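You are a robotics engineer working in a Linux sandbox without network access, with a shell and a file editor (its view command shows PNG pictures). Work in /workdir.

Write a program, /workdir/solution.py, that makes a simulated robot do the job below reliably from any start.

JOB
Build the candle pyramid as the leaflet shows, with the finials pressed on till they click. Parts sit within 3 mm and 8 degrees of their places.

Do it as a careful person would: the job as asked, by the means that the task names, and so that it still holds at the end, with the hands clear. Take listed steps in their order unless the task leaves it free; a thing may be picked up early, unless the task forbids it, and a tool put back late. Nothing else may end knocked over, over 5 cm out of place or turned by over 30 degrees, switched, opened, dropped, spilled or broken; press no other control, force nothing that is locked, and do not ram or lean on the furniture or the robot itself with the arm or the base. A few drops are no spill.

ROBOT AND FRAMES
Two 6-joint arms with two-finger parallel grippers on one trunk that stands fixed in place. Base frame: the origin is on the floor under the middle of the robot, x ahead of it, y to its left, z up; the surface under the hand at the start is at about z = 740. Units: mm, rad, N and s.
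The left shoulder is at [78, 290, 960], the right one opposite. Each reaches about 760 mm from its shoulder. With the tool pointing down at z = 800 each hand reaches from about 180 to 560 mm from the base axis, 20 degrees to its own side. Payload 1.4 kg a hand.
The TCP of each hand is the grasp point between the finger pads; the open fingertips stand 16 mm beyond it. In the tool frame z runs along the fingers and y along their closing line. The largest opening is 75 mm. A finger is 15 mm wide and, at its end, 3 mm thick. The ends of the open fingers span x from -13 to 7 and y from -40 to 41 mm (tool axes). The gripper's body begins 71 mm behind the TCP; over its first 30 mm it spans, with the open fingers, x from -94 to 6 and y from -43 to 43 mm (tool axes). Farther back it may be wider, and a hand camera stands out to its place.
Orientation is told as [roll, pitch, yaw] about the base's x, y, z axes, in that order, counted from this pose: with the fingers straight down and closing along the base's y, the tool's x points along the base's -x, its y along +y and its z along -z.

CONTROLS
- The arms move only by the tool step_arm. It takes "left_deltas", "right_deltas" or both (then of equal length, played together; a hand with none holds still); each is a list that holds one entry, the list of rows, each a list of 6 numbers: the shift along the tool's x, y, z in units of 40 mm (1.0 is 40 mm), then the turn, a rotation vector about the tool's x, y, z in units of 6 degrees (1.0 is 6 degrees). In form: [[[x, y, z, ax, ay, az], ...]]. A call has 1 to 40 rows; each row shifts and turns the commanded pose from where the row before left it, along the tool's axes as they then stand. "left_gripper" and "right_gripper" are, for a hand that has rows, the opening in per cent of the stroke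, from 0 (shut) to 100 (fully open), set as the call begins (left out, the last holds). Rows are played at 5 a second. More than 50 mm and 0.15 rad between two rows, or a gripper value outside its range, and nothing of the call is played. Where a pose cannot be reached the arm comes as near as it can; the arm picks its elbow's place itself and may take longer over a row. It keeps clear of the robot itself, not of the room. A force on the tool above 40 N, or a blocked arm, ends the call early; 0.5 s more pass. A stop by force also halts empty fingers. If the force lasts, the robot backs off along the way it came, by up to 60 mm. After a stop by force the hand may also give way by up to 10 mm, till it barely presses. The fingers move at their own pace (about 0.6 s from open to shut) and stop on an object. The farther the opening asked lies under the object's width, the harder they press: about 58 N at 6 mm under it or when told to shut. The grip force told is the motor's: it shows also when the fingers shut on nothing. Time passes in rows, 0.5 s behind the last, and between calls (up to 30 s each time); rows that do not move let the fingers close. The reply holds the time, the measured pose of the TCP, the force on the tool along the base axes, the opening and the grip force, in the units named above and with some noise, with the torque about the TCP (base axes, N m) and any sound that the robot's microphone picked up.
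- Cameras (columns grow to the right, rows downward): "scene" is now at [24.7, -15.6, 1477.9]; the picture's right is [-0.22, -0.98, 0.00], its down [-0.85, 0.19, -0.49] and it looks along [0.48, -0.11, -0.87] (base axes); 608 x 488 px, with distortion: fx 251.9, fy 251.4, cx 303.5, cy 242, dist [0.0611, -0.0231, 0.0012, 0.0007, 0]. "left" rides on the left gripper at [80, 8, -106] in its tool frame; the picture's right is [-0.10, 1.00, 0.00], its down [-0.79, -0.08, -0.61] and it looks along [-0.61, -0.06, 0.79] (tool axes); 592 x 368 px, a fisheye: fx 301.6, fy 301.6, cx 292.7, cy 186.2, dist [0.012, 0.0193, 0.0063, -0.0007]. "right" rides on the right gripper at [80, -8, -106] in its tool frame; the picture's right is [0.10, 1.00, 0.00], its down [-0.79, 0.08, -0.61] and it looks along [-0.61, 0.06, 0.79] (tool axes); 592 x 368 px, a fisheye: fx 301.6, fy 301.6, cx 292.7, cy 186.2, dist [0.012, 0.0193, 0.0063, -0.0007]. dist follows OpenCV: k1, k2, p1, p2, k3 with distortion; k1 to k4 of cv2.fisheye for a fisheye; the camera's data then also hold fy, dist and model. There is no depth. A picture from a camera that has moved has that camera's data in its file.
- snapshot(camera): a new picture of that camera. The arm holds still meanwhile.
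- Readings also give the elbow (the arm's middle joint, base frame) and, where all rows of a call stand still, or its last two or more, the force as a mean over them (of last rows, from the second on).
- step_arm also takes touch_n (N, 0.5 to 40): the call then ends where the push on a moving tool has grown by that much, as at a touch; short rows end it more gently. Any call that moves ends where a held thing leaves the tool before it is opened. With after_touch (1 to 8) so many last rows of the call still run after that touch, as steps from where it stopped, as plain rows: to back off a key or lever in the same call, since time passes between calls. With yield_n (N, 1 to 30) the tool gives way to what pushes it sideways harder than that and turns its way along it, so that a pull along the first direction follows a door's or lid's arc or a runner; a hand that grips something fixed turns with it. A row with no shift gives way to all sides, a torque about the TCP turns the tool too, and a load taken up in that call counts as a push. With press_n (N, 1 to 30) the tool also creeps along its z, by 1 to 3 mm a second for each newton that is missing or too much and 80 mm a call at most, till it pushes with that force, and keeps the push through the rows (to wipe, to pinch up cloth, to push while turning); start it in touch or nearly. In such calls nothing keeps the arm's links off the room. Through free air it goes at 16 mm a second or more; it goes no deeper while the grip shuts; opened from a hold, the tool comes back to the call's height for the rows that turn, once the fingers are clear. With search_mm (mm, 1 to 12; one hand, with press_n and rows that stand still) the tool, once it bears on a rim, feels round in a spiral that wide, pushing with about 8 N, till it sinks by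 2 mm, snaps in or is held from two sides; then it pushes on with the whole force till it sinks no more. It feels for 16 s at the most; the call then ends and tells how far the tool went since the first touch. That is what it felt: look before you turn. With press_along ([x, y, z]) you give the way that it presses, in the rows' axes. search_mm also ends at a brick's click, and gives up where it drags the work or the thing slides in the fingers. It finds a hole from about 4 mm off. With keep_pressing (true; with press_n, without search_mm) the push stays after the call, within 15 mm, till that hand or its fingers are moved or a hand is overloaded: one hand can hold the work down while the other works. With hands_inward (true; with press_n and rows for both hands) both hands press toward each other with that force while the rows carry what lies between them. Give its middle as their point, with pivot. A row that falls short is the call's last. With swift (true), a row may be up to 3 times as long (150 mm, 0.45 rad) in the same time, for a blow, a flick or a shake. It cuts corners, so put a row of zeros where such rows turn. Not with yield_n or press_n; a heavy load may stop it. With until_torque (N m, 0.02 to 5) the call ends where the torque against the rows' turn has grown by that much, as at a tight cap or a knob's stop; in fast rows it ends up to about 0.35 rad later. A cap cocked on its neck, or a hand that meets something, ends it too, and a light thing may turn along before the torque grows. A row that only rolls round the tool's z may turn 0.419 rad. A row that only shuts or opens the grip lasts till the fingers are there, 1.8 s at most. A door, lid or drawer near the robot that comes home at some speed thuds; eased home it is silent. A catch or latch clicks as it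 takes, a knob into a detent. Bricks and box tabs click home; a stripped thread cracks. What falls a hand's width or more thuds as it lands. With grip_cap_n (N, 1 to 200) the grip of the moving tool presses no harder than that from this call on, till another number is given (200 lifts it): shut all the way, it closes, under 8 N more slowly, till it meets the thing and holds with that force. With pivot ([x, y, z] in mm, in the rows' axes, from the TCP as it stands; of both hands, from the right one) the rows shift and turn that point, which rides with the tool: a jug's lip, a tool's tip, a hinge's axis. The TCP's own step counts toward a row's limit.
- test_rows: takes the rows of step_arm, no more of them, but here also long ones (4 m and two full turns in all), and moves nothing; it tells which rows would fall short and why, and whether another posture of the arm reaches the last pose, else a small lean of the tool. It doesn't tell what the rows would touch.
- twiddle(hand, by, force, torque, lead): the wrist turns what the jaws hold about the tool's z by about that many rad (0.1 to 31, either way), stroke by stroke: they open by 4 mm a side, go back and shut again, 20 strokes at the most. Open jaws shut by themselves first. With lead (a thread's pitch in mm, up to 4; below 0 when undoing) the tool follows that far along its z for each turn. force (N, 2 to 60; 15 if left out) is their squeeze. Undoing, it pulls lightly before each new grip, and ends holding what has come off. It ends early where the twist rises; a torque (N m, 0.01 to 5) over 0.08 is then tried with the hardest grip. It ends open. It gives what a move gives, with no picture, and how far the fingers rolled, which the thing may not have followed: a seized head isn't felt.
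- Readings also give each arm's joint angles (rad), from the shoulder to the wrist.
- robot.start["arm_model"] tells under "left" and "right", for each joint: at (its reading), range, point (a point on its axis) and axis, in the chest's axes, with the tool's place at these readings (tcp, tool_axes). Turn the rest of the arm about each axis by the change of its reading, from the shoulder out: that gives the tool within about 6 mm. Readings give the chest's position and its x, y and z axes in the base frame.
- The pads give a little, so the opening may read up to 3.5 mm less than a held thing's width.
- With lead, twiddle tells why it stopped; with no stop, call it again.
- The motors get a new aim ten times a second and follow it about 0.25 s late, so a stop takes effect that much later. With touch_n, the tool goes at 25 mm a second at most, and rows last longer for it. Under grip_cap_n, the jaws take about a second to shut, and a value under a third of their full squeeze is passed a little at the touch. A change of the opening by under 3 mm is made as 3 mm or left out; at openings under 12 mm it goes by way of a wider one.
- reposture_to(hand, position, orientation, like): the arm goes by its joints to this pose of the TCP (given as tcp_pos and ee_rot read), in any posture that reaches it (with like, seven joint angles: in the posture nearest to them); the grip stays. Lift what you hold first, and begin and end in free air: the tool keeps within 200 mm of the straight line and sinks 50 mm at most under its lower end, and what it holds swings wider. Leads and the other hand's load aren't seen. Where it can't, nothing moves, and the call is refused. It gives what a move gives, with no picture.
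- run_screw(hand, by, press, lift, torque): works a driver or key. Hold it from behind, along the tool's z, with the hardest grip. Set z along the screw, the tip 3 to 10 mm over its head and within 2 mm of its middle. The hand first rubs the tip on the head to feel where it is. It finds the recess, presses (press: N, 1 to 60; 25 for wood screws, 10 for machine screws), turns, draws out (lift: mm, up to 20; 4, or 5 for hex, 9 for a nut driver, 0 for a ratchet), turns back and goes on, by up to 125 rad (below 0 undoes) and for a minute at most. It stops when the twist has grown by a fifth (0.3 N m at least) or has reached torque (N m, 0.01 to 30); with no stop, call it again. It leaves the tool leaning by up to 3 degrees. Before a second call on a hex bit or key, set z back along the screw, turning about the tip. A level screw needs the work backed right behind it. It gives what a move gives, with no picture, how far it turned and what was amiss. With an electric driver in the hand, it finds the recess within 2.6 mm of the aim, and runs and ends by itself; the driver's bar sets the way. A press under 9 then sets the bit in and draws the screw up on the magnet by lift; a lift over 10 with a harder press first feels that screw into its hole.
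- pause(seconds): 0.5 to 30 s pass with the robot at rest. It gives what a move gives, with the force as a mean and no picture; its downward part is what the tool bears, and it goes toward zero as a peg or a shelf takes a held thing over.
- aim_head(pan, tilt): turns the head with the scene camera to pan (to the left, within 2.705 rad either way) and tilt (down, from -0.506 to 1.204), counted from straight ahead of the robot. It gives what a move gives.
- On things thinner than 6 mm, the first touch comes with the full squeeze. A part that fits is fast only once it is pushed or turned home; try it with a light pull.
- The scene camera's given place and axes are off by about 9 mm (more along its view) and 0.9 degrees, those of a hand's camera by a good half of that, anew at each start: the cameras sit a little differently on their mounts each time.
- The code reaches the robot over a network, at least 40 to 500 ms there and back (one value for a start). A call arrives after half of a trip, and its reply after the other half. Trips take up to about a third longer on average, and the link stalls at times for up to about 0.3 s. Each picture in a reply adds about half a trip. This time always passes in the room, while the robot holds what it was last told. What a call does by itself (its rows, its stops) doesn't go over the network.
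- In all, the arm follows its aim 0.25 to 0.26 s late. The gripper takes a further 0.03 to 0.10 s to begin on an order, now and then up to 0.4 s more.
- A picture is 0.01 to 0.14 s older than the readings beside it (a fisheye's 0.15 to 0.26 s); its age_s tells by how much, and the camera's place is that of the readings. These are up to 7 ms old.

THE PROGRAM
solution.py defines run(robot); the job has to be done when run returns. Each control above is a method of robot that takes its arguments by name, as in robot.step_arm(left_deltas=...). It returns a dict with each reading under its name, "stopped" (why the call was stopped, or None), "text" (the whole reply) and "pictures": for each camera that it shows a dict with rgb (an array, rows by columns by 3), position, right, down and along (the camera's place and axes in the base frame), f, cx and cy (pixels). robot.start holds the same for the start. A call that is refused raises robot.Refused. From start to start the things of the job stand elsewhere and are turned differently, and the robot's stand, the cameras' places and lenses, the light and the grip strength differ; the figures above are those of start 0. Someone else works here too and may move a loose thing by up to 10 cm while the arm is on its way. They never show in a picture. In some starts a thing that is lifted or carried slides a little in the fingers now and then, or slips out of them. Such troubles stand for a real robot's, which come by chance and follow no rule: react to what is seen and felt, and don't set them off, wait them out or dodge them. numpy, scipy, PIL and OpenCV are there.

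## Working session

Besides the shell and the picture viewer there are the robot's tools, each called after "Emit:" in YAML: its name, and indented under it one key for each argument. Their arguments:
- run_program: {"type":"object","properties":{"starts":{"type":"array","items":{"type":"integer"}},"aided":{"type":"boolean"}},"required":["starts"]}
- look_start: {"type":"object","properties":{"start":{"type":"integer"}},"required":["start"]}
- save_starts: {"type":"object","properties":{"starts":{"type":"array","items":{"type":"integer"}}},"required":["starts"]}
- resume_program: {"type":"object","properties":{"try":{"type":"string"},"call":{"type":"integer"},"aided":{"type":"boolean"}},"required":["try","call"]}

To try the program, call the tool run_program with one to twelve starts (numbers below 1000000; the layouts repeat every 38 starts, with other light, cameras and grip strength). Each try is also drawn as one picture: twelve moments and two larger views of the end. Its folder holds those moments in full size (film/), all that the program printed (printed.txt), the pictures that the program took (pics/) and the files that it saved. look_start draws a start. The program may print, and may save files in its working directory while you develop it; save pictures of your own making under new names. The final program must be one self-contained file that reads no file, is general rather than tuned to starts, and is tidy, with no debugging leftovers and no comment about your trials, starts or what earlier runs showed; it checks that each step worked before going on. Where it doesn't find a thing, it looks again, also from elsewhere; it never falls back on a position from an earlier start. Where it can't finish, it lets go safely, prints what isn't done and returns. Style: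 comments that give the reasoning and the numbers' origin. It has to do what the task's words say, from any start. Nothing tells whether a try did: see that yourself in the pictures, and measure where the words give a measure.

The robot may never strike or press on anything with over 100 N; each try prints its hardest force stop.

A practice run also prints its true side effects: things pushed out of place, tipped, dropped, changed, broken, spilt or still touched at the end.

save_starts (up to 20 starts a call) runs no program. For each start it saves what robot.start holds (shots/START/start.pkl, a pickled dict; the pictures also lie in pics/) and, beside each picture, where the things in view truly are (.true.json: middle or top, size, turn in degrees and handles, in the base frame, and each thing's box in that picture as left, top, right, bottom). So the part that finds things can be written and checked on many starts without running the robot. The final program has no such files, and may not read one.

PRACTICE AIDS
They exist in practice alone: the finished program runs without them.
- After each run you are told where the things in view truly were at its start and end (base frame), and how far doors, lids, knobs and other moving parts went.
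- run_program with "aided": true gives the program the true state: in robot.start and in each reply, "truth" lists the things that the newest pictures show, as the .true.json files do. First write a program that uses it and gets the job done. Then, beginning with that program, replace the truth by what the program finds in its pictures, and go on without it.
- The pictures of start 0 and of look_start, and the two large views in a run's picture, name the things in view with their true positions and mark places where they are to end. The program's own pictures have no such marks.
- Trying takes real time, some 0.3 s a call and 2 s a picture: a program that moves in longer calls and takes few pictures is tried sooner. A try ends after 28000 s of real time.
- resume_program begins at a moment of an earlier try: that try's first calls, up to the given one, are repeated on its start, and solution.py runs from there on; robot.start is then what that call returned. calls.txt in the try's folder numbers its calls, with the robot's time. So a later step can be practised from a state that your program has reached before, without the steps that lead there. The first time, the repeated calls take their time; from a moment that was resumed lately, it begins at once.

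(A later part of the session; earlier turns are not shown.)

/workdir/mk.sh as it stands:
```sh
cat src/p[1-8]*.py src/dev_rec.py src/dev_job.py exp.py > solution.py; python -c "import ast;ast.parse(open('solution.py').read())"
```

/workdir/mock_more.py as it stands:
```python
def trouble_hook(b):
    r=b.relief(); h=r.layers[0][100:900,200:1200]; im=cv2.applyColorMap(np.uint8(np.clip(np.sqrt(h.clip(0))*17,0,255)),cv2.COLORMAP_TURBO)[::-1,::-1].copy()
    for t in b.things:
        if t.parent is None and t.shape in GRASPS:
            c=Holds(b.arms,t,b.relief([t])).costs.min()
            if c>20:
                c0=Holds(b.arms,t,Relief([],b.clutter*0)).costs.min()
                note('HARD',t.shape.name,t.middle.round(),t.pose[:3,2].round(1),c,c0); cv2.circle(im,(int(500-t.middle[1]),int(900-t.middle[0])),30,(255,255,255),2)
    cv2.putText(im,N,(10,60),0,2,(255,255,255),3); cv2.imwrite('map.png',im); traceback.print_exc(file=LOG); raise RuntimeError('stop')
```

```bash
cd /workdir && grep -B8 "TROUBLE" tmp/m3/log.txt | cut -c1-150; cat mock2.py | cut -c1-220 | head -60
```

```text
 121     settle 0 [-0.35  0.13  0.  ] [-0.05 -0.11 -0.  ]
 123     settle 1 [-0.29 -0.32 -0.89] [ 0.17 -0.2  -0.15]
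 123    miss [0.01 0.12] h 5.89 [ 0.17 -0.2  -0.  ]
 124    dipped [-1.4  -0.87 -4.06]
 124    seen [-1.4  -0.87 -4.06]
 125  HEARD snap None
 125    push 3 [-24.26 -32.14 -16.59]
 126   entry pillar [-24.26 -32.14 -16.59] [0.8 0.8] True
 126 TROUBLE the pillar has missed its hole
--
Traceback (most recent call last):
  File "/workdir/solution.py", line 2858, in run
    try: b.build(); note('DONE')
         ~~~~~~~^^
  File "/workdir/solution.py", line 2304, in build
    if not self.persist():
           ~~~~~~~~~~~~^^
  File "/workdir/solution.py", line 2376, in persist
    note("TROUBLE", trouble); trouble_hook(self)  #DEV
"""Runs solution.py's job on a saved survey with a friction-band arm and no vision. usage: mock2.py N"""
import os; os.environ['OMP_NUM_THREADS']='1'; os.environ['OPENBLAS_NUM_THREADS']='1'
import sys,pickle
N=sys.argv[1]; os.makedirs(f'/workdir/tmp/m{N}',exist_ok=True); os.chdir(f'/workdir/tmp/m{N}')
exec(compile(open('/workdir/solution.py').read(),'/workdir/solution.py','exec'))
rng=np.random.default_rng(0); B=[None]
class Mock:
    pushing=False
    class Refused(Exception): pass
    def __init__(s):
        s.start=pickle.load(open(f'/workdir/shots/{int(N)%38}/start.pkl','rb')); s.t=0
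        s.q={h:Arm(s,h).motors for h in('left','right')}; s.P={h:tool_pose(q) for h,q in s.q.items()}; s.o={h:75. for h in s.q}; s.w=18
    def rep(s):
        r=dict(text='',heard='snap' if s.pushing else None,stopped=None,time_s=s.t,pictures={})
        for h,f in(('left',-1),('right',1)):
            q=s.q[h]; P=tool_pose(q); r[h+'_tcp_pos']=P[:3,3]+[60,-300*f,960]; r[h+'_ee_rot']=Rotation.from_matrix(P[:3,:3]@attitude(0,0)).as_euler('xyz')
            r[h+'_joint angles']=[f*q[0],q[1],0,q[2],q[3],f*q[4]+np.pi/2,f*q[5]]; r[h+'_opening']=s.o[h]; r[h+'_wrist_force']=[0,0,0]
        return r
    def step_arm(s,**k):
        s.t+=.7; F=np.array([0.0135, 0.024, 0.018, 0.024, 0.022, 0.017])
        for h in s.q:
            e=rng.normal(size=3)*.3
            if h+'_gripper' in k: s.o[h]=k[h+'_gripper']*.75 or s.w-1.5
            for row in k.get(h+'_deltas',[[]])[0]:
                row=np.array(row); assert np.linalg.norm(row[:3])<1.25 and np.linalg.norm(row[3:])<1.43
                s.P[h]=s.P[h]@twist(row*np.repeat([40,6*DEG],3)); a=tool_angles(shifted(s.P[h],e)); s.q[h]=np.clip(s.q[h],a-F,a+F); s.t+=.2
        return s.rep()
    def pause(s,**k): return s.rep()
    aim_head=reposture_to=pause
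def survey(b,pan):
    d=pickle.load(open(f'/workdir/tmp/survey_{N}.pkl','rb')); b.clutter=d['clutter']; b.bare=d['bare']; b.errors=[0]; S={s.name:s for s in ALL_SHAPES}
    b.things=[Thing(S[k],p,STANDING) for k,p in d['things']]
    for a,(c,m) in zip(b.arms,d['cal']): a.calibration=Calibration(a.side,c if len(c)==22 else np.r_[c[:10],0,0,0,c[16:]]); a.mount=m; a.drop_trim(); a.sweep(a.parked)
Bench.survey=survey; Handler.look=lambda s,arms,sub,*a,**k:np.full((len(sub),len(arms)),.8); M=Mock(); _pick=Handler.grasp; Handler.identify=lambda *a:None; Handler.see_over=lambda *a:None; Handler.has_risen=lambda *a:Fa
def pick(s,arm,part,tool,opening,width): M.w=width; return _pick(s,arm,part,tool,opening,width)
Handler.grasp=pick; checkpoint=lambda b,l='':note('CHECKPOINT',l,'t=%.0f cpu=%.0f mem=%d'%(M.t,time.process_time(),__import__('resource').getrusage(0).ru_maxrss/1024)); _place=Handler.place; _rel=Handler.release; LAST=[N
def place(s,arm,seat,spin): LAST[0]=seat.pose@spin; return _place(s,arm,seat,spin)
def release(s,arm):
    p=arm.held; _rel(s,arm)
    if p: p.local=LAST[0]

_push=Arm.push
def push(s,*a):
    M.pushing=True; _push(s,*a); M.pushing=False
Arm.push=push; Bench.fallen=lambda s,q:[]; Bench.find_spin=lambda s:None; Bench.take_stock=lambda s:None
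if os.path.exists('/workdir/mock_more.py'): exec(open('/workdir/mock_more.py').read())
run(M)
```

```bash
cd /workdir && ls tmp/stop_* 2>/dev/null; cat mall.sh; cat fin.py; wc -l src/*; ls runs | tail -15
```

```text
# mall.sh N...
cd /workdir; printf '%s\n' "$@" | xargs -P2 -I{} sh -c 'python mock2.py {} >/dev/null 2>&1'
for n in "$@"; do echo -n "== $n: "; grep "base move" tmp/m$n/log.txt | tail -1 | awk '{$1="";print}' | tr -d '\n'; grep -E "^ *[0-9]+ .*(FETCH|TROUBLE|DONE|CLEAR|station)|^[A-Za-z]*Error" tmp/m$n/log.txt | sed -E 's/^ *[0-9]+ +//; s/FETCH (..)[a-z ]*for \[[^]]*\] cost ([0-9inf]*).*/\1\2/; s/deliver station.*/S/; s/ +/ /g' | tr '\n' ' '; grep CHECKP tmp/m$n/log.txt | tail -1 | grep -o "cpu=.*"; done
"""Builds the final solution.py: drops #DEV lines; a '#DEV-' guard also dedents its body."""
import glob,ast
out,guard=[],None
for l in ''.join(open(f).read() for f in sorted(glob.glob('/workdir/src/p*.py'))).split('\n'):
    ind=len(l)-len(l.lstrip())
    if guard is not None and l.strip() and ind<=guard: guard=None
    if l.endswith('#DEV-'): guard=ind
    elif not l.endswith('#DEV'): out.append(l[4:] if guard is not None else l)
s='\n'.join(out); ast.parse(s); open('/workdir/solution.py','w').write(s); print(len(out),'lines; longest',max(map(len,out)))
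    43 src/dev_job.py
    16 src/dev_rec.py
   167 src/p1_frames.py
   289 src/p2_shapes.py
   353 src/p3_vision.py
   385 src/p4_arm.py
   350 src/p5_survey.py
   269 src/p6_plan.py
   432 src/p7_hands.py
   547 src/p8_job.py
    15 src/p9_run.py
  2866 total
047_start1021
047_start1023
047_start1024
047_start994
047_start996
047_start999
048_start999
049_start999
050_start999
051_start999
052_start999
053_start1011
054_start1011
rp
w
```

```bash
cd /workdir && diff -r tmp/src_bak10 src | head -300
```

```text
diff -r tmp/src_bak10/p4_arm.py src/p4_arm.py
77c77
<     def __init__(self, side, numbers):
---
>     def __init__(self, side, numbers=0 * SIZES):
115c115
<         self.calibration = Calibration(self.side, np.zeros(len(Calibration.SIZES)))
---
>         self.calibration = Calibration(self.side)
184,185c184,185
<         places = moved(self.pose_at(self.angles + 1e-5 * np.eye(6)), moved(inverse(self.pose), point)[None])
<         return (places[:, 0] - point).T / 1e-5
---
>         places = moved(self.pose_at(self.angles + 1e-5 * np.eye(7, 6)), moved(inverse(self.pose), point)[None])[:, 0]
>         return (places[:6] - places[6]).T / 1e-5
diff -r tmp/src_bak10/p5_survey.py src/p5_survey.py
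156c156
<             arm.calibration = Calibration(arm.side, np.zeros(len(Calibration.SIZES)))
---
>             arm.calibration = Calibration(arm.side)
324c324
<         """Fits the shape near the pose in the views; gives the mean quality and the fitted pose."""
---
>         """Fits the shape near the pose, leaving the views as they are; gives the mean quality and the fitted pose."""
329c329,330
<         thing, before = Thing(shape, pose, doubt * slack), [view.local for view in views]
---
>         thing = Thing(shape, pose, doubt * slack)
>         before = {node: node.local for view in views for node in view.chain()}
331,332c332,333
<         for view, local in zip(views, before):
<             view.local = local
---
>         for node, local in before.items():
>             node.local = local
diff -r tmp/src_bak10/p6_plan.py src/p6_plan.py
13c13
< def link_points(arm, angles, radius=42):
---
> def link_points(calibration, angles, radius=42):
15c15
<     angles = angles + arm.calibration.zeros
---
>     angles = angles + calibration.zeros
19c19
<     return (centres[..., None, :] + radius * BALL).reshape(*angles.shape[:-1], 8 * len(BALL), 3) + arm.calibration.root
---
>     return (centres[..., None, :] + radius * BALL).reshape(*angles.shape[:-1], 8 * len(BALL), 3) + calibration.root
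72c72
< def arm_points(arm, angles, radius=42):
---
> def arm_points(arm, angles):
77c77
<     return np.concatenate([moved(arm.pose_at(angles), points), link_points(arm, angles, radius)], -2)
---
>     return np.concatenate([moved(arm.pose_at(angles), points), link_points(arm.calibration, angles)], -2)
115a116,121
> def guarded_points(arm, angles):
>     """Points on an arm as its readings have it. The links count as thicker: the robot stops well before they meet."""
>     read = Calibration(arm.side)
>     return np.concatenate([moved(read.pose(angles), hand_points(arm.opening)[::2]), link_points(read, angles, 62)], -2)
> 
> 
119c125,126
<     The links count as thicker here, since the robot stops well before they would meet.
---
>     The robot refuses rows by its readings, which can put the hands 40 mm nearer than they are,
>     so these count as well. They are known exactly, and need 25 mm less of a margin.
121,122c128,131
<     points = arm_points(other, other.angles_at(shifted(other.pose, np.unique([0, -drop / 2, -drop])[:, None] * UP)), 52)
<     return cKDTree(np.vstack(points)).query(arm_points(arm, path, 52)[..., ::2, :], distance_upper_bound=100)[0].min()
---
>     others = other.angles_at(shifted(other.pose, np.unique([0, -drop / 2, -drop])[:, None] * UP))
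>     true, read = (cKDTree(np.vstack(points(other, others))).query(points(arm, path), distance_upper_bound=80)[0].min()
>                   for points in (arm_points, guarded_points))
>     return min(true, read + 25)
211c220
<     room = relief.gaps(link_points(arm, angles[left]), 8, 8)
---
>     room = relief.gaps(link_points(arm.calibration, angles[left]), 8, 8)
diff -r tmp/src_bak10/p7_hands.py src/p7_hands.py
6a7
> APART = 45  # how far the arms keep from each other: each is known to a centimetre, and sways as much
93c94
<             if distance < 30 and not other.is_parked() and self.way(other, other.parked)[1] > distance:
---
>             if distance < APART and not other.is_parked() and self.way(other, other.parked)[1] > distance:
96a98,107
>     def draw_back(self, arm):
>         """Shifts a hand that is near the other arm by 40 mm, the way that gains most distance from the start."""
>         other = self.other(arm)
>         if distance_between(arm, arm.angles, other) < APART:
>             goals = arm.angles_at(shifted(arm.pose, 40 * BALL[BALL[:, 2] >= 0]))
>             relief, ways = self.relief(), [between(arm.angles, goal, 4) for goal in goals[arm.leeway(goals) > 0]]
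>             ways = [way for way in ways if relief.gaps(arm_points(arm, way), below=8.0).min() >= 8]
>             if ways:
>                 arm.follow(max(ways, key=lambda way: distance_between(arm, way, other)), learn=False)
> 
165c176
<         """Finds how far a knock has swung a held part between the pads, which the hand's own camera hardly sees."""
---
>         """Tells whether it finds how far a held part has swung between the pads, which its own camera hardly sees."""
175a187
>         return max(qualities) > GOOD
298c310
<                 if distance_between(arm, way, worker) > 45:
---
>                 if distance_between(arm, way, worker) > APART:
303c315
<             elif distance_between(arm, angles[best], worker, seat.offset(worker.held)[2]) > 45:
---
>             elif distance_between(arm, angles[best], worker, seat.offset(worker.held)[2]) > APART:
386,387c398,399
<         # Taking back a push of over 20 N can pop a finial off again, so a new grasp is tried first.
<         most = min(20 + 8 * part.presses, 40) if part.shape is FINIAL else 40
---
>         # Taking back a push of over 20 N can pop a part off again, so a new grasp is tried first.
>         most = min(20 + 8 * part.presses, 40)
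399a412,423
> 
>     def check_entry(self, arms, seat):
>         """Raises if a pressed part has skidded onto the rim or in the fingers. The readings sink then as well.
> 
>         It has to be seen to be out, since lifting a candle that is fast would lift the base.
>         """
>         part = arms[0].held
>         qualities = self.look(arms, [*self.landmarks(seat), part])[-1]
>         shown = self.find_swing(part) if (qualities < 0.6 * GOOD).any() else (qualities > GOOD).any()
>         note("  entry", part.shape.name, seat.offset(part), qualities, shown)  #DEV
>         if shown and (seat.offset(part)[2] > seat.mouths[-1] - 2.5 or seat.aside(part) > 5):
>             raise Trouble(f"the {part.shape.name} has missed its hole")
diff -r tmp/src_bak10/p8_job.py src/p8_job.py
147a148,150
>                 for arm in self.arms:
>                     with contextlib.suppress(Trouble):
>                         self.draw_back(arm)
516a520,521
>         if seat.mouths and part.shape in (PILLAR, CANDLE):
>             self.check_entry(arms, seat)
```

```bash
cd /workdir && cat mock2.py | head -60; grep -n "Handler\.\|Builder\." mock_more.py | head -30
```

```text
"""Runs solution.py's job on a saved survey with a friction-band arm and no vision. usage: mock2.py N"""
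import os; os.environ['OMP_NUM_THREADS']='1'; os.environ['OPENBLAS_NUM_THREADS']='1'
import sys,pickle
N=sys.argv[1]; os.makedirs(f'/workdir/tmp/m{N}',exist_ok=True); os.chdir(f'/workdir/tmp/m{N}')
exec(compile(open('/workdir/solution.py').read(),'/workdir/solution.py','exec'))
rng=np.random.default_rng(0); B=[None]
class Mock:
    pushing=False
    class Refused(Exception): pass
    def __init__(s):
        s.start=pickle.load(open(f'/workdir/shots/{int(N)%38}/start.pkl','rb')); s.t=0
        s.q={h:Arm(s,h).motors for h in('left','right')}; s.P={h:tool_pose(q) for h,q in s.q.items()}; s.o={h:75. for h in s.q}; s.w=18
    def rep(s):
        r=dict(text='',heard='snap' if s.pushing else None,stopped=None,time_s=s.t,pictures={})
        for h,f in(('left',-1),('right',1)):
            q=s.q[h]; P=tool_pose(q); r[h+'_tcp_pos']=P[:3,3]+[60,-300*f,960]; r[h+'_ee_rot']=Rotation.from_matrix(P[:3,:3]@attitude(0,0)).as_euler('xyz')
            r[h+'_joint angles']=[f*q[0],q[1],0,q[2],q[3],f*q[4]+np.pi/2,f*q[5]]; r[h+'_opening']=s.o[h]; r[h+'_wrist_force']=[0,0,0]
        return r
    def step_arm(s,**k):
        s.t+=.7; F=np.array([0.0135, 0.024, 0.018, 0.024, 0.022, 0.017])
        for h in s.q:
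            e=rng.normal(size=3)*.3
            if h+'_gripper' in k: s.o[h]=k[h+'_gripper']*.75 or s.w-1.5
            for row in k.get(h+'_deltas',[[]])[0]:
                row=np.array(row); assert np.linalg.norm(row[:3])<1.25 and np.linalg.norm(row[3:])<1.43
                s.P[h]=s.P[h]@twist(row*np.repeat([40,6*DEG],3)); a=tool_angles(shifted(s.P[h],e)); s.q[h]=np.clip(s.q[h],a-F,a+F); s.t+=.2
        return s.rep()
    def pause(s,**k): return s.rep()
    aim_head=reposture_to=pause
def survey(b,pan):
    d=pickle.load(open(f'/workdir/tmp/survey_{N}.pkl','rb')); b.clutter=d['clutter']; b.bare=d['bare']; b.errors=[0]; S={s.name:s for s in ALL_SHAPES}
    b.things=[Thing(S[k],p,STANDING) for k,p in d['things']]
    for a,(c,m) in zip(b.arms,d['cal']): a.calibration=Calibration(a.side,c if len(c)==22 else np.r_[c[:10],0,0,0,c[16:]]); a.mount=m; a.drop_trim(); a.sweep(a.parked)
Bench.survey=survey; Handler.look=lambda s,arms,sub,*a,**k:np.full((len(sub),len(arms)),.8); M=Mock(); _pick=Handler.grasp; Handler.identify=lambda *a:None; Handler.see_over=lambda *a:None; Handler.has_risen=lambda *a:False; Bench.find_spin=lambda s:None
def pick(s,arm,part,tool,opening,width): M.w=width; return _pick(s,arm,part,tool,opening,width)
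Handler.grasp=pick; checkpoint=lambda b,l='':note('CHECKPOINT',l,'t=%.0f cpu=%.0f mem=%d'%(M.t,time.process_time(),__import__('resource').getrusage(0).ru_maxrss/1024)); _place=Handler.place; _rel=Handler.release; LAST=[None]
def place(s,arm,seat,spin): LAST[0]=seat.pose@spin; return _place(s,arm,seat,spin)
def release(s,arm):
    p=arm.held; _rel(s,arm)
    if p: p.local=LAST[0]

_push=Arm.push
def push(s,*a):
    M.pushing=True; _push(s,*a); M.pushing=False
Arm.push=push; Bench.fallen=lambda s,q:[]; Bench.find_spin=lambda s:None; Bench.take_stock=lambda s:None
if os.path.exists('/workdir/mock_more.py'): exec(open('/workdir/mock_more.py').read())
run(M)
```

```bash
cd /workdir && echo "Handler.check_entry=lambda *a:None" >> mock_more.py && cat mock_more.py && bash mk.sh && time timeout 560 bash mall.sh 3 31
```

```text
def trouble_hook(b):
    r=b.relief(); h=r.layers[0][100:900,200:1200]; im=cv2.applyColorMap(np.uint8(np.clip(np.sqrt(h.clip(0))*17,0,255)),cv2.COLORMAP_TURBO)[::-1,::-1].copy()
    for t in b.things:
        if t.parent is None and t.shape in GRASPS:
            c=Holds(b.arms,t,b.relief([t])).costs.min()
            if c>20:
                c0=Holds(b.arms,t,Relief([],b.clutter*0)).costs.min()
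                note('HARD',t.shape.name,t.middle.round(),t.pose[:3,2].round(1),c,c0); cv2.circle(im,(int(500-t.middle[1]),int(900-t.middle[0])),30,(255,255,255),2)
    cv2.putText(im,N,(10,60),0,2,(255,255,255),3); cv2.imwrite('map.png',im); traceback.print_exc(file=LOG); raise RuntimeError('stop')
Handler.check_entry=lambda *a:None
== 3:  base move long rack [25. 0. 0.] 0.00 9.94 4.42tu1 tr1 tr2 tr2 tr21 pi1 pi1 pi1 pi1 ca3 ca2 ca2 ca2 cr1 fi8 fi20 S fi4 fi21 S fi5 fi22 S fi4 fa1 va1 DONE cpu=127 mem=326
== 31:  base move base [0. 0. 0.] -42.00 3.98 4.42tu2 tr3 tr2 tr2 tr2 pi2 pi1 pi2 pi2 ca11 ca5 ca2 ca2 cr2 fi4 fi5 fi7 fi12 fa2 va5 DONE cpu=150 mem=328
real	2m32.629s
user	4m36.739s
sys	0m1.088s
```

```bash
cd /workdir && sed -n 1,432p src/p7_hands.py
```

```text
# ---------------------------------------------------------------- handling

# A held part's slack in the tool's axes. The pads leave it least along and about their own plane.
GRIPPED = np.array([1.0, 0.3, 1.0, 0.5 * DEG, 1.5 * DEG, 0.5 * DEG])
GLIMPSE = 0.05  # the least share of a thing that is worth fitting
AIM = 0.65  # how well a part is lined up before it goes down; the chamfers catch nearly twice that
APART = 45  # how far the arms keep from each other: each is known to a centimetre, and sways as much


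class Seat(Thing):
    """A place for a part. Its mouths are the heights over it at which the part has to find a hole or a pin."""

    def __init__(self, shape, parent, local, mouths=()):
        super().__init__(shape, local, FIXED, parent)
        self.mouths, self.lift = mouths, max(mouths, default=0) + 22
        self.holds, self.rest = None, 0.0 if mouths else np.inf     # the grasps here, the cost of the way on

    def find_holds(self, arms, relief):
        self.holds = Holds(arms, self, relief, RELEASE_ROOM if self.mouths else PICK_ROOM, max(self.lift, HOVER), False)
        return self.holds

    def tool(self, part, height):
        """The tool's pose that has the held part so high over the seat."""
        return shifted(self.pose @ inverse(part.local), height * UP)

    def offset(self, part):
        return part.place - self.place

    def aside(self, part):
        return np.hypot(*self.offset(part)[:2])

    def has(self, part, within):
        # No part can be too low, nor can the shaft be aside in its two holes, so that is mostly the look's error.
        x, y, z = part.middle - self.middle
        aside = np.hypot(x, y) * (0.35 if self.shape is SHAFT and within < 10 else 1)
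        return np.hypot(aside, max(z, -0.4 * z)) < within and tilt_of(part.pose) < 2 * within * DEG

    def keep(self, part):
        """Counts the part as built in here."""
        part.hang(self.parent, part.pose, SEATED)
        part.foot = self.local[:3, 3]
        part.reseat()


def points_near(things, point):
    """Twenty points on the things, the more of them the nearer to that point."""
    points = np.vstack([moved(thing.pose, thing.shape.skin) for thing in things])
    points = points[np.argsort(np.linalg.norm(points - point, axis=1))]
    return points[np.int32(np.geomspace(0.02, 0.5, 20) * len(points))]


def stands_in(part, rack):
    return part.shape is SHAFT and rack.shape.distance(moved(inverse(rack.pose), part.place[None]))[0] < 1


class Handler(Bench):
    """Looks at parts, picks them up and puts them into their seats."""

    def other(self, arm):
        return self.arms[arm is self.arms[0]]

    def relief(self, without=(), besides=()):
        things = [thing for thing in self.things if thing not in without and thing.parent not in self.arms]
        return Relief([*things, *besides], self.clutter)

    def unease(self, tools):
        """A cost for tool poses within some 30 degrees of one that had trouble, so that a new try differs."""
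        return sum(4 * (np.linalg.norm((tools - pose)[..., 3], axis=-1) < 70)
                   * np.exp(-((tools - pose)[..., :3] ** 2).sum((-1, -2)) / 0.6) for pose in self.mishaps)

    def way(self, arm, goal):
        """The way up, across and down to a set of joint angles, and how near it comes to the other arm."""
        way = over_the_top(arm, goal, self.relief())
        return way, distance_between(arm, np.vstack(way), self.other(arm))

    def travel(self, arm, goal, opening=None):
        (up, across, down), distance = self.way(arm, goal)
        if distance < 12 and distance < distance_between(arm, arm.angles, self.other(arm)) - 3:
            raise Trouble("the arms are in each other's way")
        if len(up) > 1:
            arm.follow(up[1:])
        arm.drop_trim()
        arm.sweep(down[0], opening)
        if len(down) > 1:
            arm.settle(arm.pose_at(down[0]), arm.place, 2.0)
            arm.follow(down[1:])
        self.check_hold(arm)

    def park(self, arm):
        """Parks the arm, after the other one if that has the freer way."""
        other = self.other(arm)
        if not arm.is_parked():
            distance = self.way(arm, arm.parked)[1]
            if distance < APART and not other.is_parked() and self.way(other, other.parked)[1] > distance:
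                self.travel(other, other.parked)
            self.travel(arm, arm.parked)

    def draw_back(self, arm):
        """Shifts a hand that is near the other arm by 40 mm, the way that gains most distance from the start."""
        other = self.other(arm)
        if distance_between(arm, arm.angles, other) < APART:
            goals = arm.angles_at(shifted(arm.pose, 40 * BALL[BALL[:, 2] >= 0]))
            relief, ways = self.relief(), [between(arm.angles, goal, 4) for goal in goals[arm.leeway(goals) > 0]]
            ways = [way for way in ways if relief.gaps(arm_points(arm, way), below=8.0).min() >= 8]
            if ways:
                arm.follow(max(ways, key=lambda way: distance_between(arm, way, other)), learn=False)

    def check_hold(self, arm):
        if arm.held and arm.opening < arm.grip_width - 3:
            name, arm.held = arm.held.shape.name, None
            self.things = [thing for thing in self.things if thing.parent is not arm]
            raise Changed(f"the {name} has left the fingers")

    def look(self, arms, subjects, wary=False, earlier=()):
        """Measures the subjects, and the large things near them, in a new picture of each arm and in earlier ones.

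        It gives the quality of each subject in each picture, or nan where it is hidden. A wary
        look does not go by glimpses, and makes sure that those large things have not been moved.
        """
        views = self.views = [*(View(self.picture(arm.name), arm.mount, FIXED, arm) for arm in arms), *earlier]
        self.check_hold(arms[0])
        for arm, view in zip(arms, views):
            view.screen_with(arm.hand + arm.body() + self.other(arm).hand + [Thing(WRIST, self.other(arm).pose, FIXED)])
        near = sorted((thing for thing in self.large() if thing not in subjects),
                      key=lambda thing: np.linalg.norm(thing.middle - subjects[0].middle))
        pairs, held = [], arms[0].held
        for view in views:
            shown = [thing for thing in near[:3] if visible(view, thing, self.things) > 0.3][:2]
            shown += [thing for thing in subjects if visible(view, thing, self.things) > (0.25 if wary else GLIMPSE)]
            pairs += [(view, thing) for thing in shown]
        slacks = {thing: thing.slack for subject in subjects for thing in subject.chain()
                  if thing in self.things and thing.foot is None}
        best = None
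        for doubt in (1, 3, 10):
            # A part may have slid in the fingers or on the bench, so a poor fit gets a wider search.
            for thing in self.things:
                thing.reseat()
            for thing, slack in slacks.items():
                thing.slack = slack * (doubt if thing is held else min(doubt, 3))
            fits = dict(zip(pairs, measure(pairs, self.things)))
            for thing, slack in slacks.items():
                thing.slack = slack
            # That may also go astray, so it counts only if it fits clearly better.
            merit = sum(fit.quality * min(fit.count / 60, 1) for fit in fits.values())
            if best is None or merit > best[0] + 0.05:
                best = merit, fits, {node: node.local for pair in pairs for end in pair for node in end.chain()}
            _, fits, poses = best
            for node, local in poses.items():
                node.local = local
            telling = {pair: fit.quality for pair, fit in fits.items() if fit.count >= Fit.FEWEST}
            qualities = np.array([[telling.get((view, thing), np.nan) for view in views] for thing in subjects])
            if not (qualities < GOOD).any() or doubt > 1 and ((qualities[-1] > GOOD).any() or not held):
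                break
        seen(self, views, fits, subjects)  #DEV
        for arm in arms:
            arm.keep_trim()
        for (_, thing), fit in fits.items() if wary else ():
            if thing not in subjects and fit.share > 0.4 and fit.quality < 0.7 * GOOD:
                raise Changed(f"the {thing.shape.name} is not where it was seen")
        return qualities

    def see(self, arms, part, landmarks=(), earlier=()):
        """Measures a part against some landmarks. One at least has to show, and the first has to fit if it does."""
        qualities = self.look(arms, [*landmarks, self.whole(part)], earlier=earlier)
        good = (qualities > GOOD).any(1)
        if landmarks and not good[0] and (qualities[0] > 0).any():
            raise Changed("the pyramid is not as it was")
        if part is arms[0].held and not part.shape.is_small and (qualities[-1, 1:] < 0.6 * GOOD).any():
            self.find_swing(part)
            raise Trouble(f"the {part.shape.name} has swung in the fingers")
        if not good[-1] or landmarks and not good[:-1].any():
            raise Trouble(f"the {(landmarks[0] if good[-1] else part).shape.name} is not where it was expected")
        return qualities

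    def find_swing(self, part):
        """Tells whether it finds how far a held part has swung between the pads, which its own camera hardly sees."""
        pads = part.parent.pose @ frame(10 * UP)
        poses = pads @ frame(rotation=turn_y(np.arange(-64, 65, 8) * DEG)) @ inverse(pads) @ part.pose
        for view in self.views:
            view.hang(None, view.pose, FIXED)
        trials = [double(part, sigmas(4, 3, 3, 3), pose) for pose in poses]
        qualities = [min(fit.quality for fit in measure([(view, trial) for view in self.views[::-1]], self.things))
                     for trial in trials]
        note("  swing", np.array(qualities))  #DEV
        if max(qualities) > GOOD:
            part.hang(part.parent, trials[np.argmax(qualities)].pose, GRIPPED)
        return max(qualities) > GOOD

    def see_over(self, arms, seat, mouth, doubtful):
        """Measures the held part against its seat. That takes two directions; in doubt, the other hand gives both."""
        qualities = self.see(arms, arms[0].held, self.landmarks(seat))
        if doubtful and seat.shape is TREE:
            self.find_spin()
        blind = visible(self.views[0], self.landmarks(seat)[0], self.things) <= GLIMPSE
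        if len(arms) > 1 and (doubtful or blind or not qualities[-1, 1] > GOOD):
            first = self.views[1]
            first.hang(None, first.pose, arms[1].slack)
            self.observe(arms[0], seat, seat.place + (mouth + 5) * UP, first.place)
            self.see(arms, arms[0].held, self.landmarks(seat), [first])

    def landmarks(self, seat):
        """What shows where a seat is: the pyramid as a whole, then the parts that the new one has to meet."""
        mates = self.all({CROWN: PILLAR, FINIAL: CROWN, SHAFT: TURNTABLE}.get(seat.shape))
        return [self.whole(thing) for thing in dict.fromkeys([self.one(BASE), *mates, seat.parent])]

    def identify(self, arm, part):
        """Makes sure from close by that the part lies as it was thought to. Small ones are easily mistaken."""
        middle, axis = part.middle, part.pose[:3, 2]
        quality, pose = self.look([arm], [part], wary=True)[0, 0], part.pose
        if np.isnan(quality):
            return
        self.things.remove(part)
        if part.shape.is_small or quality < GOOD:
            trials = [self.try_pose(part.shape, guess, self.views, 1.0)
                      for guess in guesses(part.shape, pose, part.shape.rests())]
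            quality, pose = max([(quality + 0.05, pose)] + trials, key=lambda trial: trial[0])
        if quality < GOOD + 0.05:
            self.mirages.append(middle)
            raise Changed(f"the {part.shape.name} is not where it was seen")
        part.hang(part.parent, pose, part.slack)
        self.things.append(part)
        if np.linalg.norm(part.middle - middle) > 8 or pose[:3, 2] @ axis < np.cos(15 * DEG):
            raise Trouble(f"the {part.shape.name} lies otherwise than it seemed")

    def grasp(self, arm, part, tool, opening, width):
        """Grips the part with the tool at that pose, as it is relative to the part. Gives the pose last aimed at."""
        offset, axis = shifted(tool, -part.middle), part.pose[:3, 2]
        self.park(self.other(arm))
        self.travel(arm, arm.angles_at(shifted(tool, HOVER * UP)), opening)
        if any(thing.parent is part for thing in self.things):
            self.see([arm], part)
        else:
            self.identify(arm, part)

        def goal(height):
            swing = wrapped(bearing(part.pose[:3, 2]) - bearing(axis)) * (axis[2] < 0.6)
            return frame(part.middle + height * UP, turn_z(swing)) @ offset

        arm.settle(goal(HOVER), arm.place, 2.0)
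        arm.glide(goal(0.5))
        # In the shade between the fingers a dark part shows only faintly.
        if self.look([arm], [self.whole(part)])[0, 0] < 0.6 * GOOD:
            raise Trouble(f"the {part.shape.name} is not between the fingers")
        arm.settle(goal(0), arm.place, 1.2)
        note("   at grasp", arm.place - goal(0)[:3, 3])  #DEV
        arm.grip(0)
        note("   opening", arm.opening, width, twist_of(inverse(arm.pose) @ part.pose)[:3])  #DEV
        if not width - 5.5 < arm.opening < width + 2:
            shut = arm.opening
            arm.grip(opening)
            raise Trouble(f"the fingers shut to {shut:.0f} mm on the {part.shape.name}")
        return goal(0)

    def take(self, arm, part, crossing):
        """Counts the gripped part as held. The pads have turned it straight about the point between them."""
        local = inverse(arm.pose) @ part.pose
        crossing, axis = moved(local, crossing), local[:3, 2]
        straight = unit(axis * ([0, 1, 0] if abs(axis[1]) > 0.75 else [1, 0, 1]))
        local = frame(crossing * [1, 0, 1], turn_between(axis, straight)) @ shifted(local, -crossing)
        part.hang(arm, arm.pose @ local, GRIPPED)
        arm.held, arm.grip_width = part, arm.opening

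    def lift(self, arm):
        """Lifts the held part. The shaft can bind in its sleeve and take the rack along; then both are set down."""
        part, start = arm.held, arm.angles
        sleeves = [Seat(SHAFT, rack, inverse(rack.pose) @ part.pose)
                   for rack in self.all(LONG_RACK) if stands_in(part, rack)]
        arm.glide(shifted(arm.pose, (56 if sleeves else 30) * UP), 6.0, learn=False)
        for sleeve in sleeves:
            self.look(self.observe(arm, sleeve, part.place), [part])
            if self.has_risen(sleeve.parent, part.pose @ inverse(sleeve.local)):
                arm.follow(between(arm.angles, start, 10), learn=False)
                part.hang(None, sleeve.pose, STANDING)
                self.release(arm)
                raise Changed("the rack has come along with the shaft")
        self.see([arm], part)

    def has_risen(self, rack, pose):
        """Whether the rack fits the latest pictures clearly better near that pose in the air than where it stood."""
        trials = [double(rack, 3 * STANDING), double(rack, sigmas(5, 8, 4, 5), pose)]
        qualities = [max([GOOD] + [fit.quality for fit in measure([(view, trial) for view in self.views], self.things)])
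                     for trial in trials]
        note("  rack", np.array(qualities), trials[0].place - rack.place, trials[1].place - rack.place)  #DEV
        return qualities[1] > qualities[0] + 0.05 and trials[1].place[2] > TABLE + 8

    def observe(self, worker, seat, point, first=None):
        """Brings the other hand to where it best sees how far a point is from a first eye, or else the worker's."""
        arm, relief = self.other(worker), self.relief()
        angles = viewpoints(arm, point)
        angles = angles[body_gaps(arm, angles, hand_points(75)[::12]) > 40]
        angles = np.vstack([some[relief.gaps(arm_points(arm, some), below=22.0) >= 20]
                            for some in np.array_split(angles, 8)])
        eyes = moved(arm.pose_at(angles), arm.mount[None, :3, 3])[:, 0]
        sight = unit(point - (moved(worker.pose, worker.mount[:3, 3]) if first is None else first))
        # The parts' long edges are upright, so a level angle between the two sights counts most.
        merits = np.linalg.norm(np.cross(unit(point - eyes), sight) * [0.5, 0.5, 1], axis=1)
        merits /= (np.linalg.norm(point - eyes, axis=1) + 100) * (1 + self.unease(arm.pose_at(angles)) / 4)
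        axis = moved(inverse(arm.pose_at(angles)) @ worker.held.pose, np.outer((0.3, 0.6, 0.9), seat.shape.height * UP))
        for own, at in zip([*FINGERS, PALM], np.outer((-37.5, 37.5, 0), (0, 1, 0))):
            merits *= 1 - 0.7 * own.hides(axis.reshape(-1, 3) - at, arm.mount[:3, 3] - at, 0).reshape(-1, 3).mean(1)
        mates = self.all(PILLAR) if seat.shape is CROWN else [seat.parent]
        blocking = [thing for thing in self.things if thing not in (worker.held, *mates)]
        blocking += worker.hand + [Thing(WRIST, worker.pose, FIXED)]
        on_part, on_mates = points_near([worker.held], point), points_near(mates, point)
        checked = np.zeros(len(merits), bool)
        while len(merits) and merits.max() > 0:
            best = merits.argmax()
            if checked[best]:
                way = np.vstack(over_the_top(arm, angles[best], relief))
                if distance_between(arm, way, worker) > APART:
                    note("   observer", eyes[best] - point, merits[best] * 300, len(merits), checked.sum())  #DEV
                    self.travel(arm, angles[best], 75)
                    return [worker, arm]
                merits[best] = 0
            elif distance_between(arm, angles[best], worker, seat.offset(worker.held)[2]) > APART:
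                same = np.linalg.norm(eyes - eyes[best], axis=1) < 1
                merits[same] *= (unhidden(on_part, eyes[best], blocking + mates)
                                 * (0.2 + unhidden(on_mates, eyes[best], blocking + [worker.held])) / 1.2)
                checked |= same
            else:
                merits[best] = 0
        return [worker]

    def place(self, arm, seat):
        """Brings the held part into the seat, but for a last bit that it slides by itself. Gives the watching arms."""
        part, arms = arm.held, [arm]
        # A shaft that was taken anew may still be through the crown.
        mouths = [mouth for mouth in seat.mouths if mouth < seat.offset(part)[2] + 20 or seat.aside(part) > 10]
        if len(mouths) == len(seat.mouths):
            self.travel(arm, arm.angles_at(seat.tool(part, seat.lift)))
            arm.settle(seat.tool(part, seat.lift), part.place, 2.0)
        if seat.parent:
            arms = self.observe(arm, seat, seat.place + (np.mean(mouths or 10) + 5) * UP)
            self.see(arms, part, self.landmarks(seat))
        else:
            self.look(arms, [part])
        if not mouths:
            arm.settle(seat.tool(part, seat.lift), part.place, 1.0)
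            arm.glide(seat.tool(part, -2), 5.0, learn=False)
        for mouth in mouths:
            if not any(self.enter(arms, seat, mouth, attempt > 0) for attempt in range(4)):
                raise Trouble(f"the {part.shape.name} does not go in")
        if seat.offset(part)[2] > 4.5 and part.shape not in (TREE, PILLAR, FINIAL, SHAFT):
            step = arm.nudge(seat.tool(part, 1), part.place, 1.0, 0, 1.5 * DEG)
            arm.follow(between(arm.angles, arm.angles + step, 4), learn=False)
            note("   lowered", seat.offset(part))  #DEV
        return arms

    def enter(self, arms, seat, mouth, doubtful):
        """Lines the held part up over a mouth and dips it in. If it meets the rim, it is raised again."""
        arm, part = arms[0], arms[0].held
        if np.isinf(pose_costs(arm, seat.tool(part, 1)[None], self.relief(), arm.opening + 2, 0, 0)[0]):
            raise Trouble(f"the {part.shape.name} has slid in the fingers")
        # The crown meets four tenons at once and the shaft two holes, so these two have to be straighter.
        askew = (0.5 if part.shape in (CROWN, SHAFT) else 1.2) * DEG
        if seat.offset(part)[2] > mouth + 11:
            arm.settle(seat.tool(part, seat.offset(part)[2]), part.place, 2.0, askew=askew)
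            arm.glide(seat.tool(part, mouth + 6), 6.0)
        # At its second mouth the shaft is led by the first, where nudges would mostly bind it.
        led = mouth < seat.mouths[0]
        for attempt in range(3 if led else 6):
            arc = arm.rates(part.place)[:, 1]
            if attempt or not led:
                goal = shifted(seat.tool(part, mouth), 5 * arc / arc[2])
                arm.settle(goal, part.place, (0.65 + led) * AIM, 2.5, askew)
            self.see_over(arms, seat, mouth, doubtful)
            arc, over = arm.rates(part.place)[:, 1], seat.offset(part)[2] - mouth
            miss = np.hypot(*(seat.offset(part) - arc / arc[2] * over)[:2])
            tilt = turn_vector(part.pose[:3, :3] @ seat.pose[:3, :3].T) * [1, 1, part.shape is CROWN]
            note("   miss", (seat.offset(part) - arc / arc[2] * over)[:2], "h", over, tilt / DEG)  #DEV
            if miss > 15:
                raise Trouble(f"the {part.shape.name} has been pushed aside")
            if miss < (1 + led) * AIM and 0.5 < over < 9 and np.linalg.norm(tilt) < (1.5 + led) * askew:
                break
        if miss > 2.5 * (1 + led) * AIM or over > 12 or np.linalg.norm(tilt) > 3 * DEG:
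            return False
        for _ in range(2):
            if seat.offset(part)[2] > mouth - 2:
                arm.dip(seat.offset(part)[2] - mouth + 4, part.place)
                note("   dipped", seat.offset(part) - mouth * UP)  #DEV
        self.look(arms, [*self.landmarks(seat), part])
        note("   seen", seat.offset(part) - mouth * UP)  #DEV
        depth, aside = mouth - seat.offset(part)[2], seat.aside(part)
        # The turntable tips under a tree before its peg is far in.
        deep = depth > 1.5 and aside < (min(1 + 0.4 * depth, 3) if part.shape is TREE else 3)
        caught = depth > 0.7 and aside < (2 if led or part.shape in (PILLAR, CANDLE) else 1) * AIM
        if (deep or caught) and (part.shape is not PILLAR or self.press(arm, seat)):
            return True
        arm.glide(shifted(arm.pose, (mouth + 7 - seat.offset(part)[2]) * UP), 4.0, learn=False)
        return False

    def press(self, arm, seat):
        """Presses the held part down ever harder, and tells whether that has worked.

        A finial has to click, a candle has to reach the bottom, and a pillar has to be so far in that it cannot topple.
        """
        part, home = arm.held, False
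        # Taking back a push of over 20 N can pop a part off again, so a new grasp is tried first.
        most = min(20 + 8 * part.presses, 40)
        part.presses += 1
        with contextlib.suppress(Stopped):
            for force in (3, 6, 9) if part.shape is PILLAR else range(4, most + 1, 4):
                arm.push(force, part.place, 2.0 * (force < 10 and part.shape is not FINIAL))
                note("   push", force, seat.offset(part))  #DEV
                height = seat.offset(part)[2] + Arm.GIVE * force
                home = {PILLAR: height < 7, CANDLE: force >= 12 and height < 1}.get(part.shape, part.clicked)
                if home:
                    break
        home = home or part.clicked
        arm.relax()
        return home

    def check_entry(self, arms, seat):
        """Raises if a pressed part has skidded onto the rim or in the fingers. The readings sink then as well.

        It has to be seen to be out, since lifting a candle that is fast would lift the base.
        """
        part = arms[0].held
        qualities = self.look(arms, [*self.landmarks(seat), part])[-1]
        shown = self.find_swing(part) if (qualities < 0.6 * GOOD).any() else (qualities > GOOD).any()
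        note("  entry", part.shape.name, seat.offset(part), qualities, shown)  #DEV
        if shown and (seat.offset(part)[2] > seat.mouths[-1] - 2.5 or seat.aside(part) > 5):
            raise Trouble(f"the {part.shape.name} has missed its hole")

    def release(self, arm):
        try:
            with contextlib.suppress(Stopped):
                arm.relax()
            arm.grip(arm.opening + 2 + RELEASE_ROOM)
        finally:
            arm.held = None
        arm.follow(ascent(arm, arm.angles, self.relief(), 3)[1:])
```

```bash
cd /workdir && python fin.py && python -m pyflakes solution.py 2>&1 | head; cp solution.py tmp/final_v2.py; cp -r src tmp/src_bak11; grep -c DEV solution.py
```

```text
2773 lines; longest 120
python3.13: No module named pyflakes
0
```

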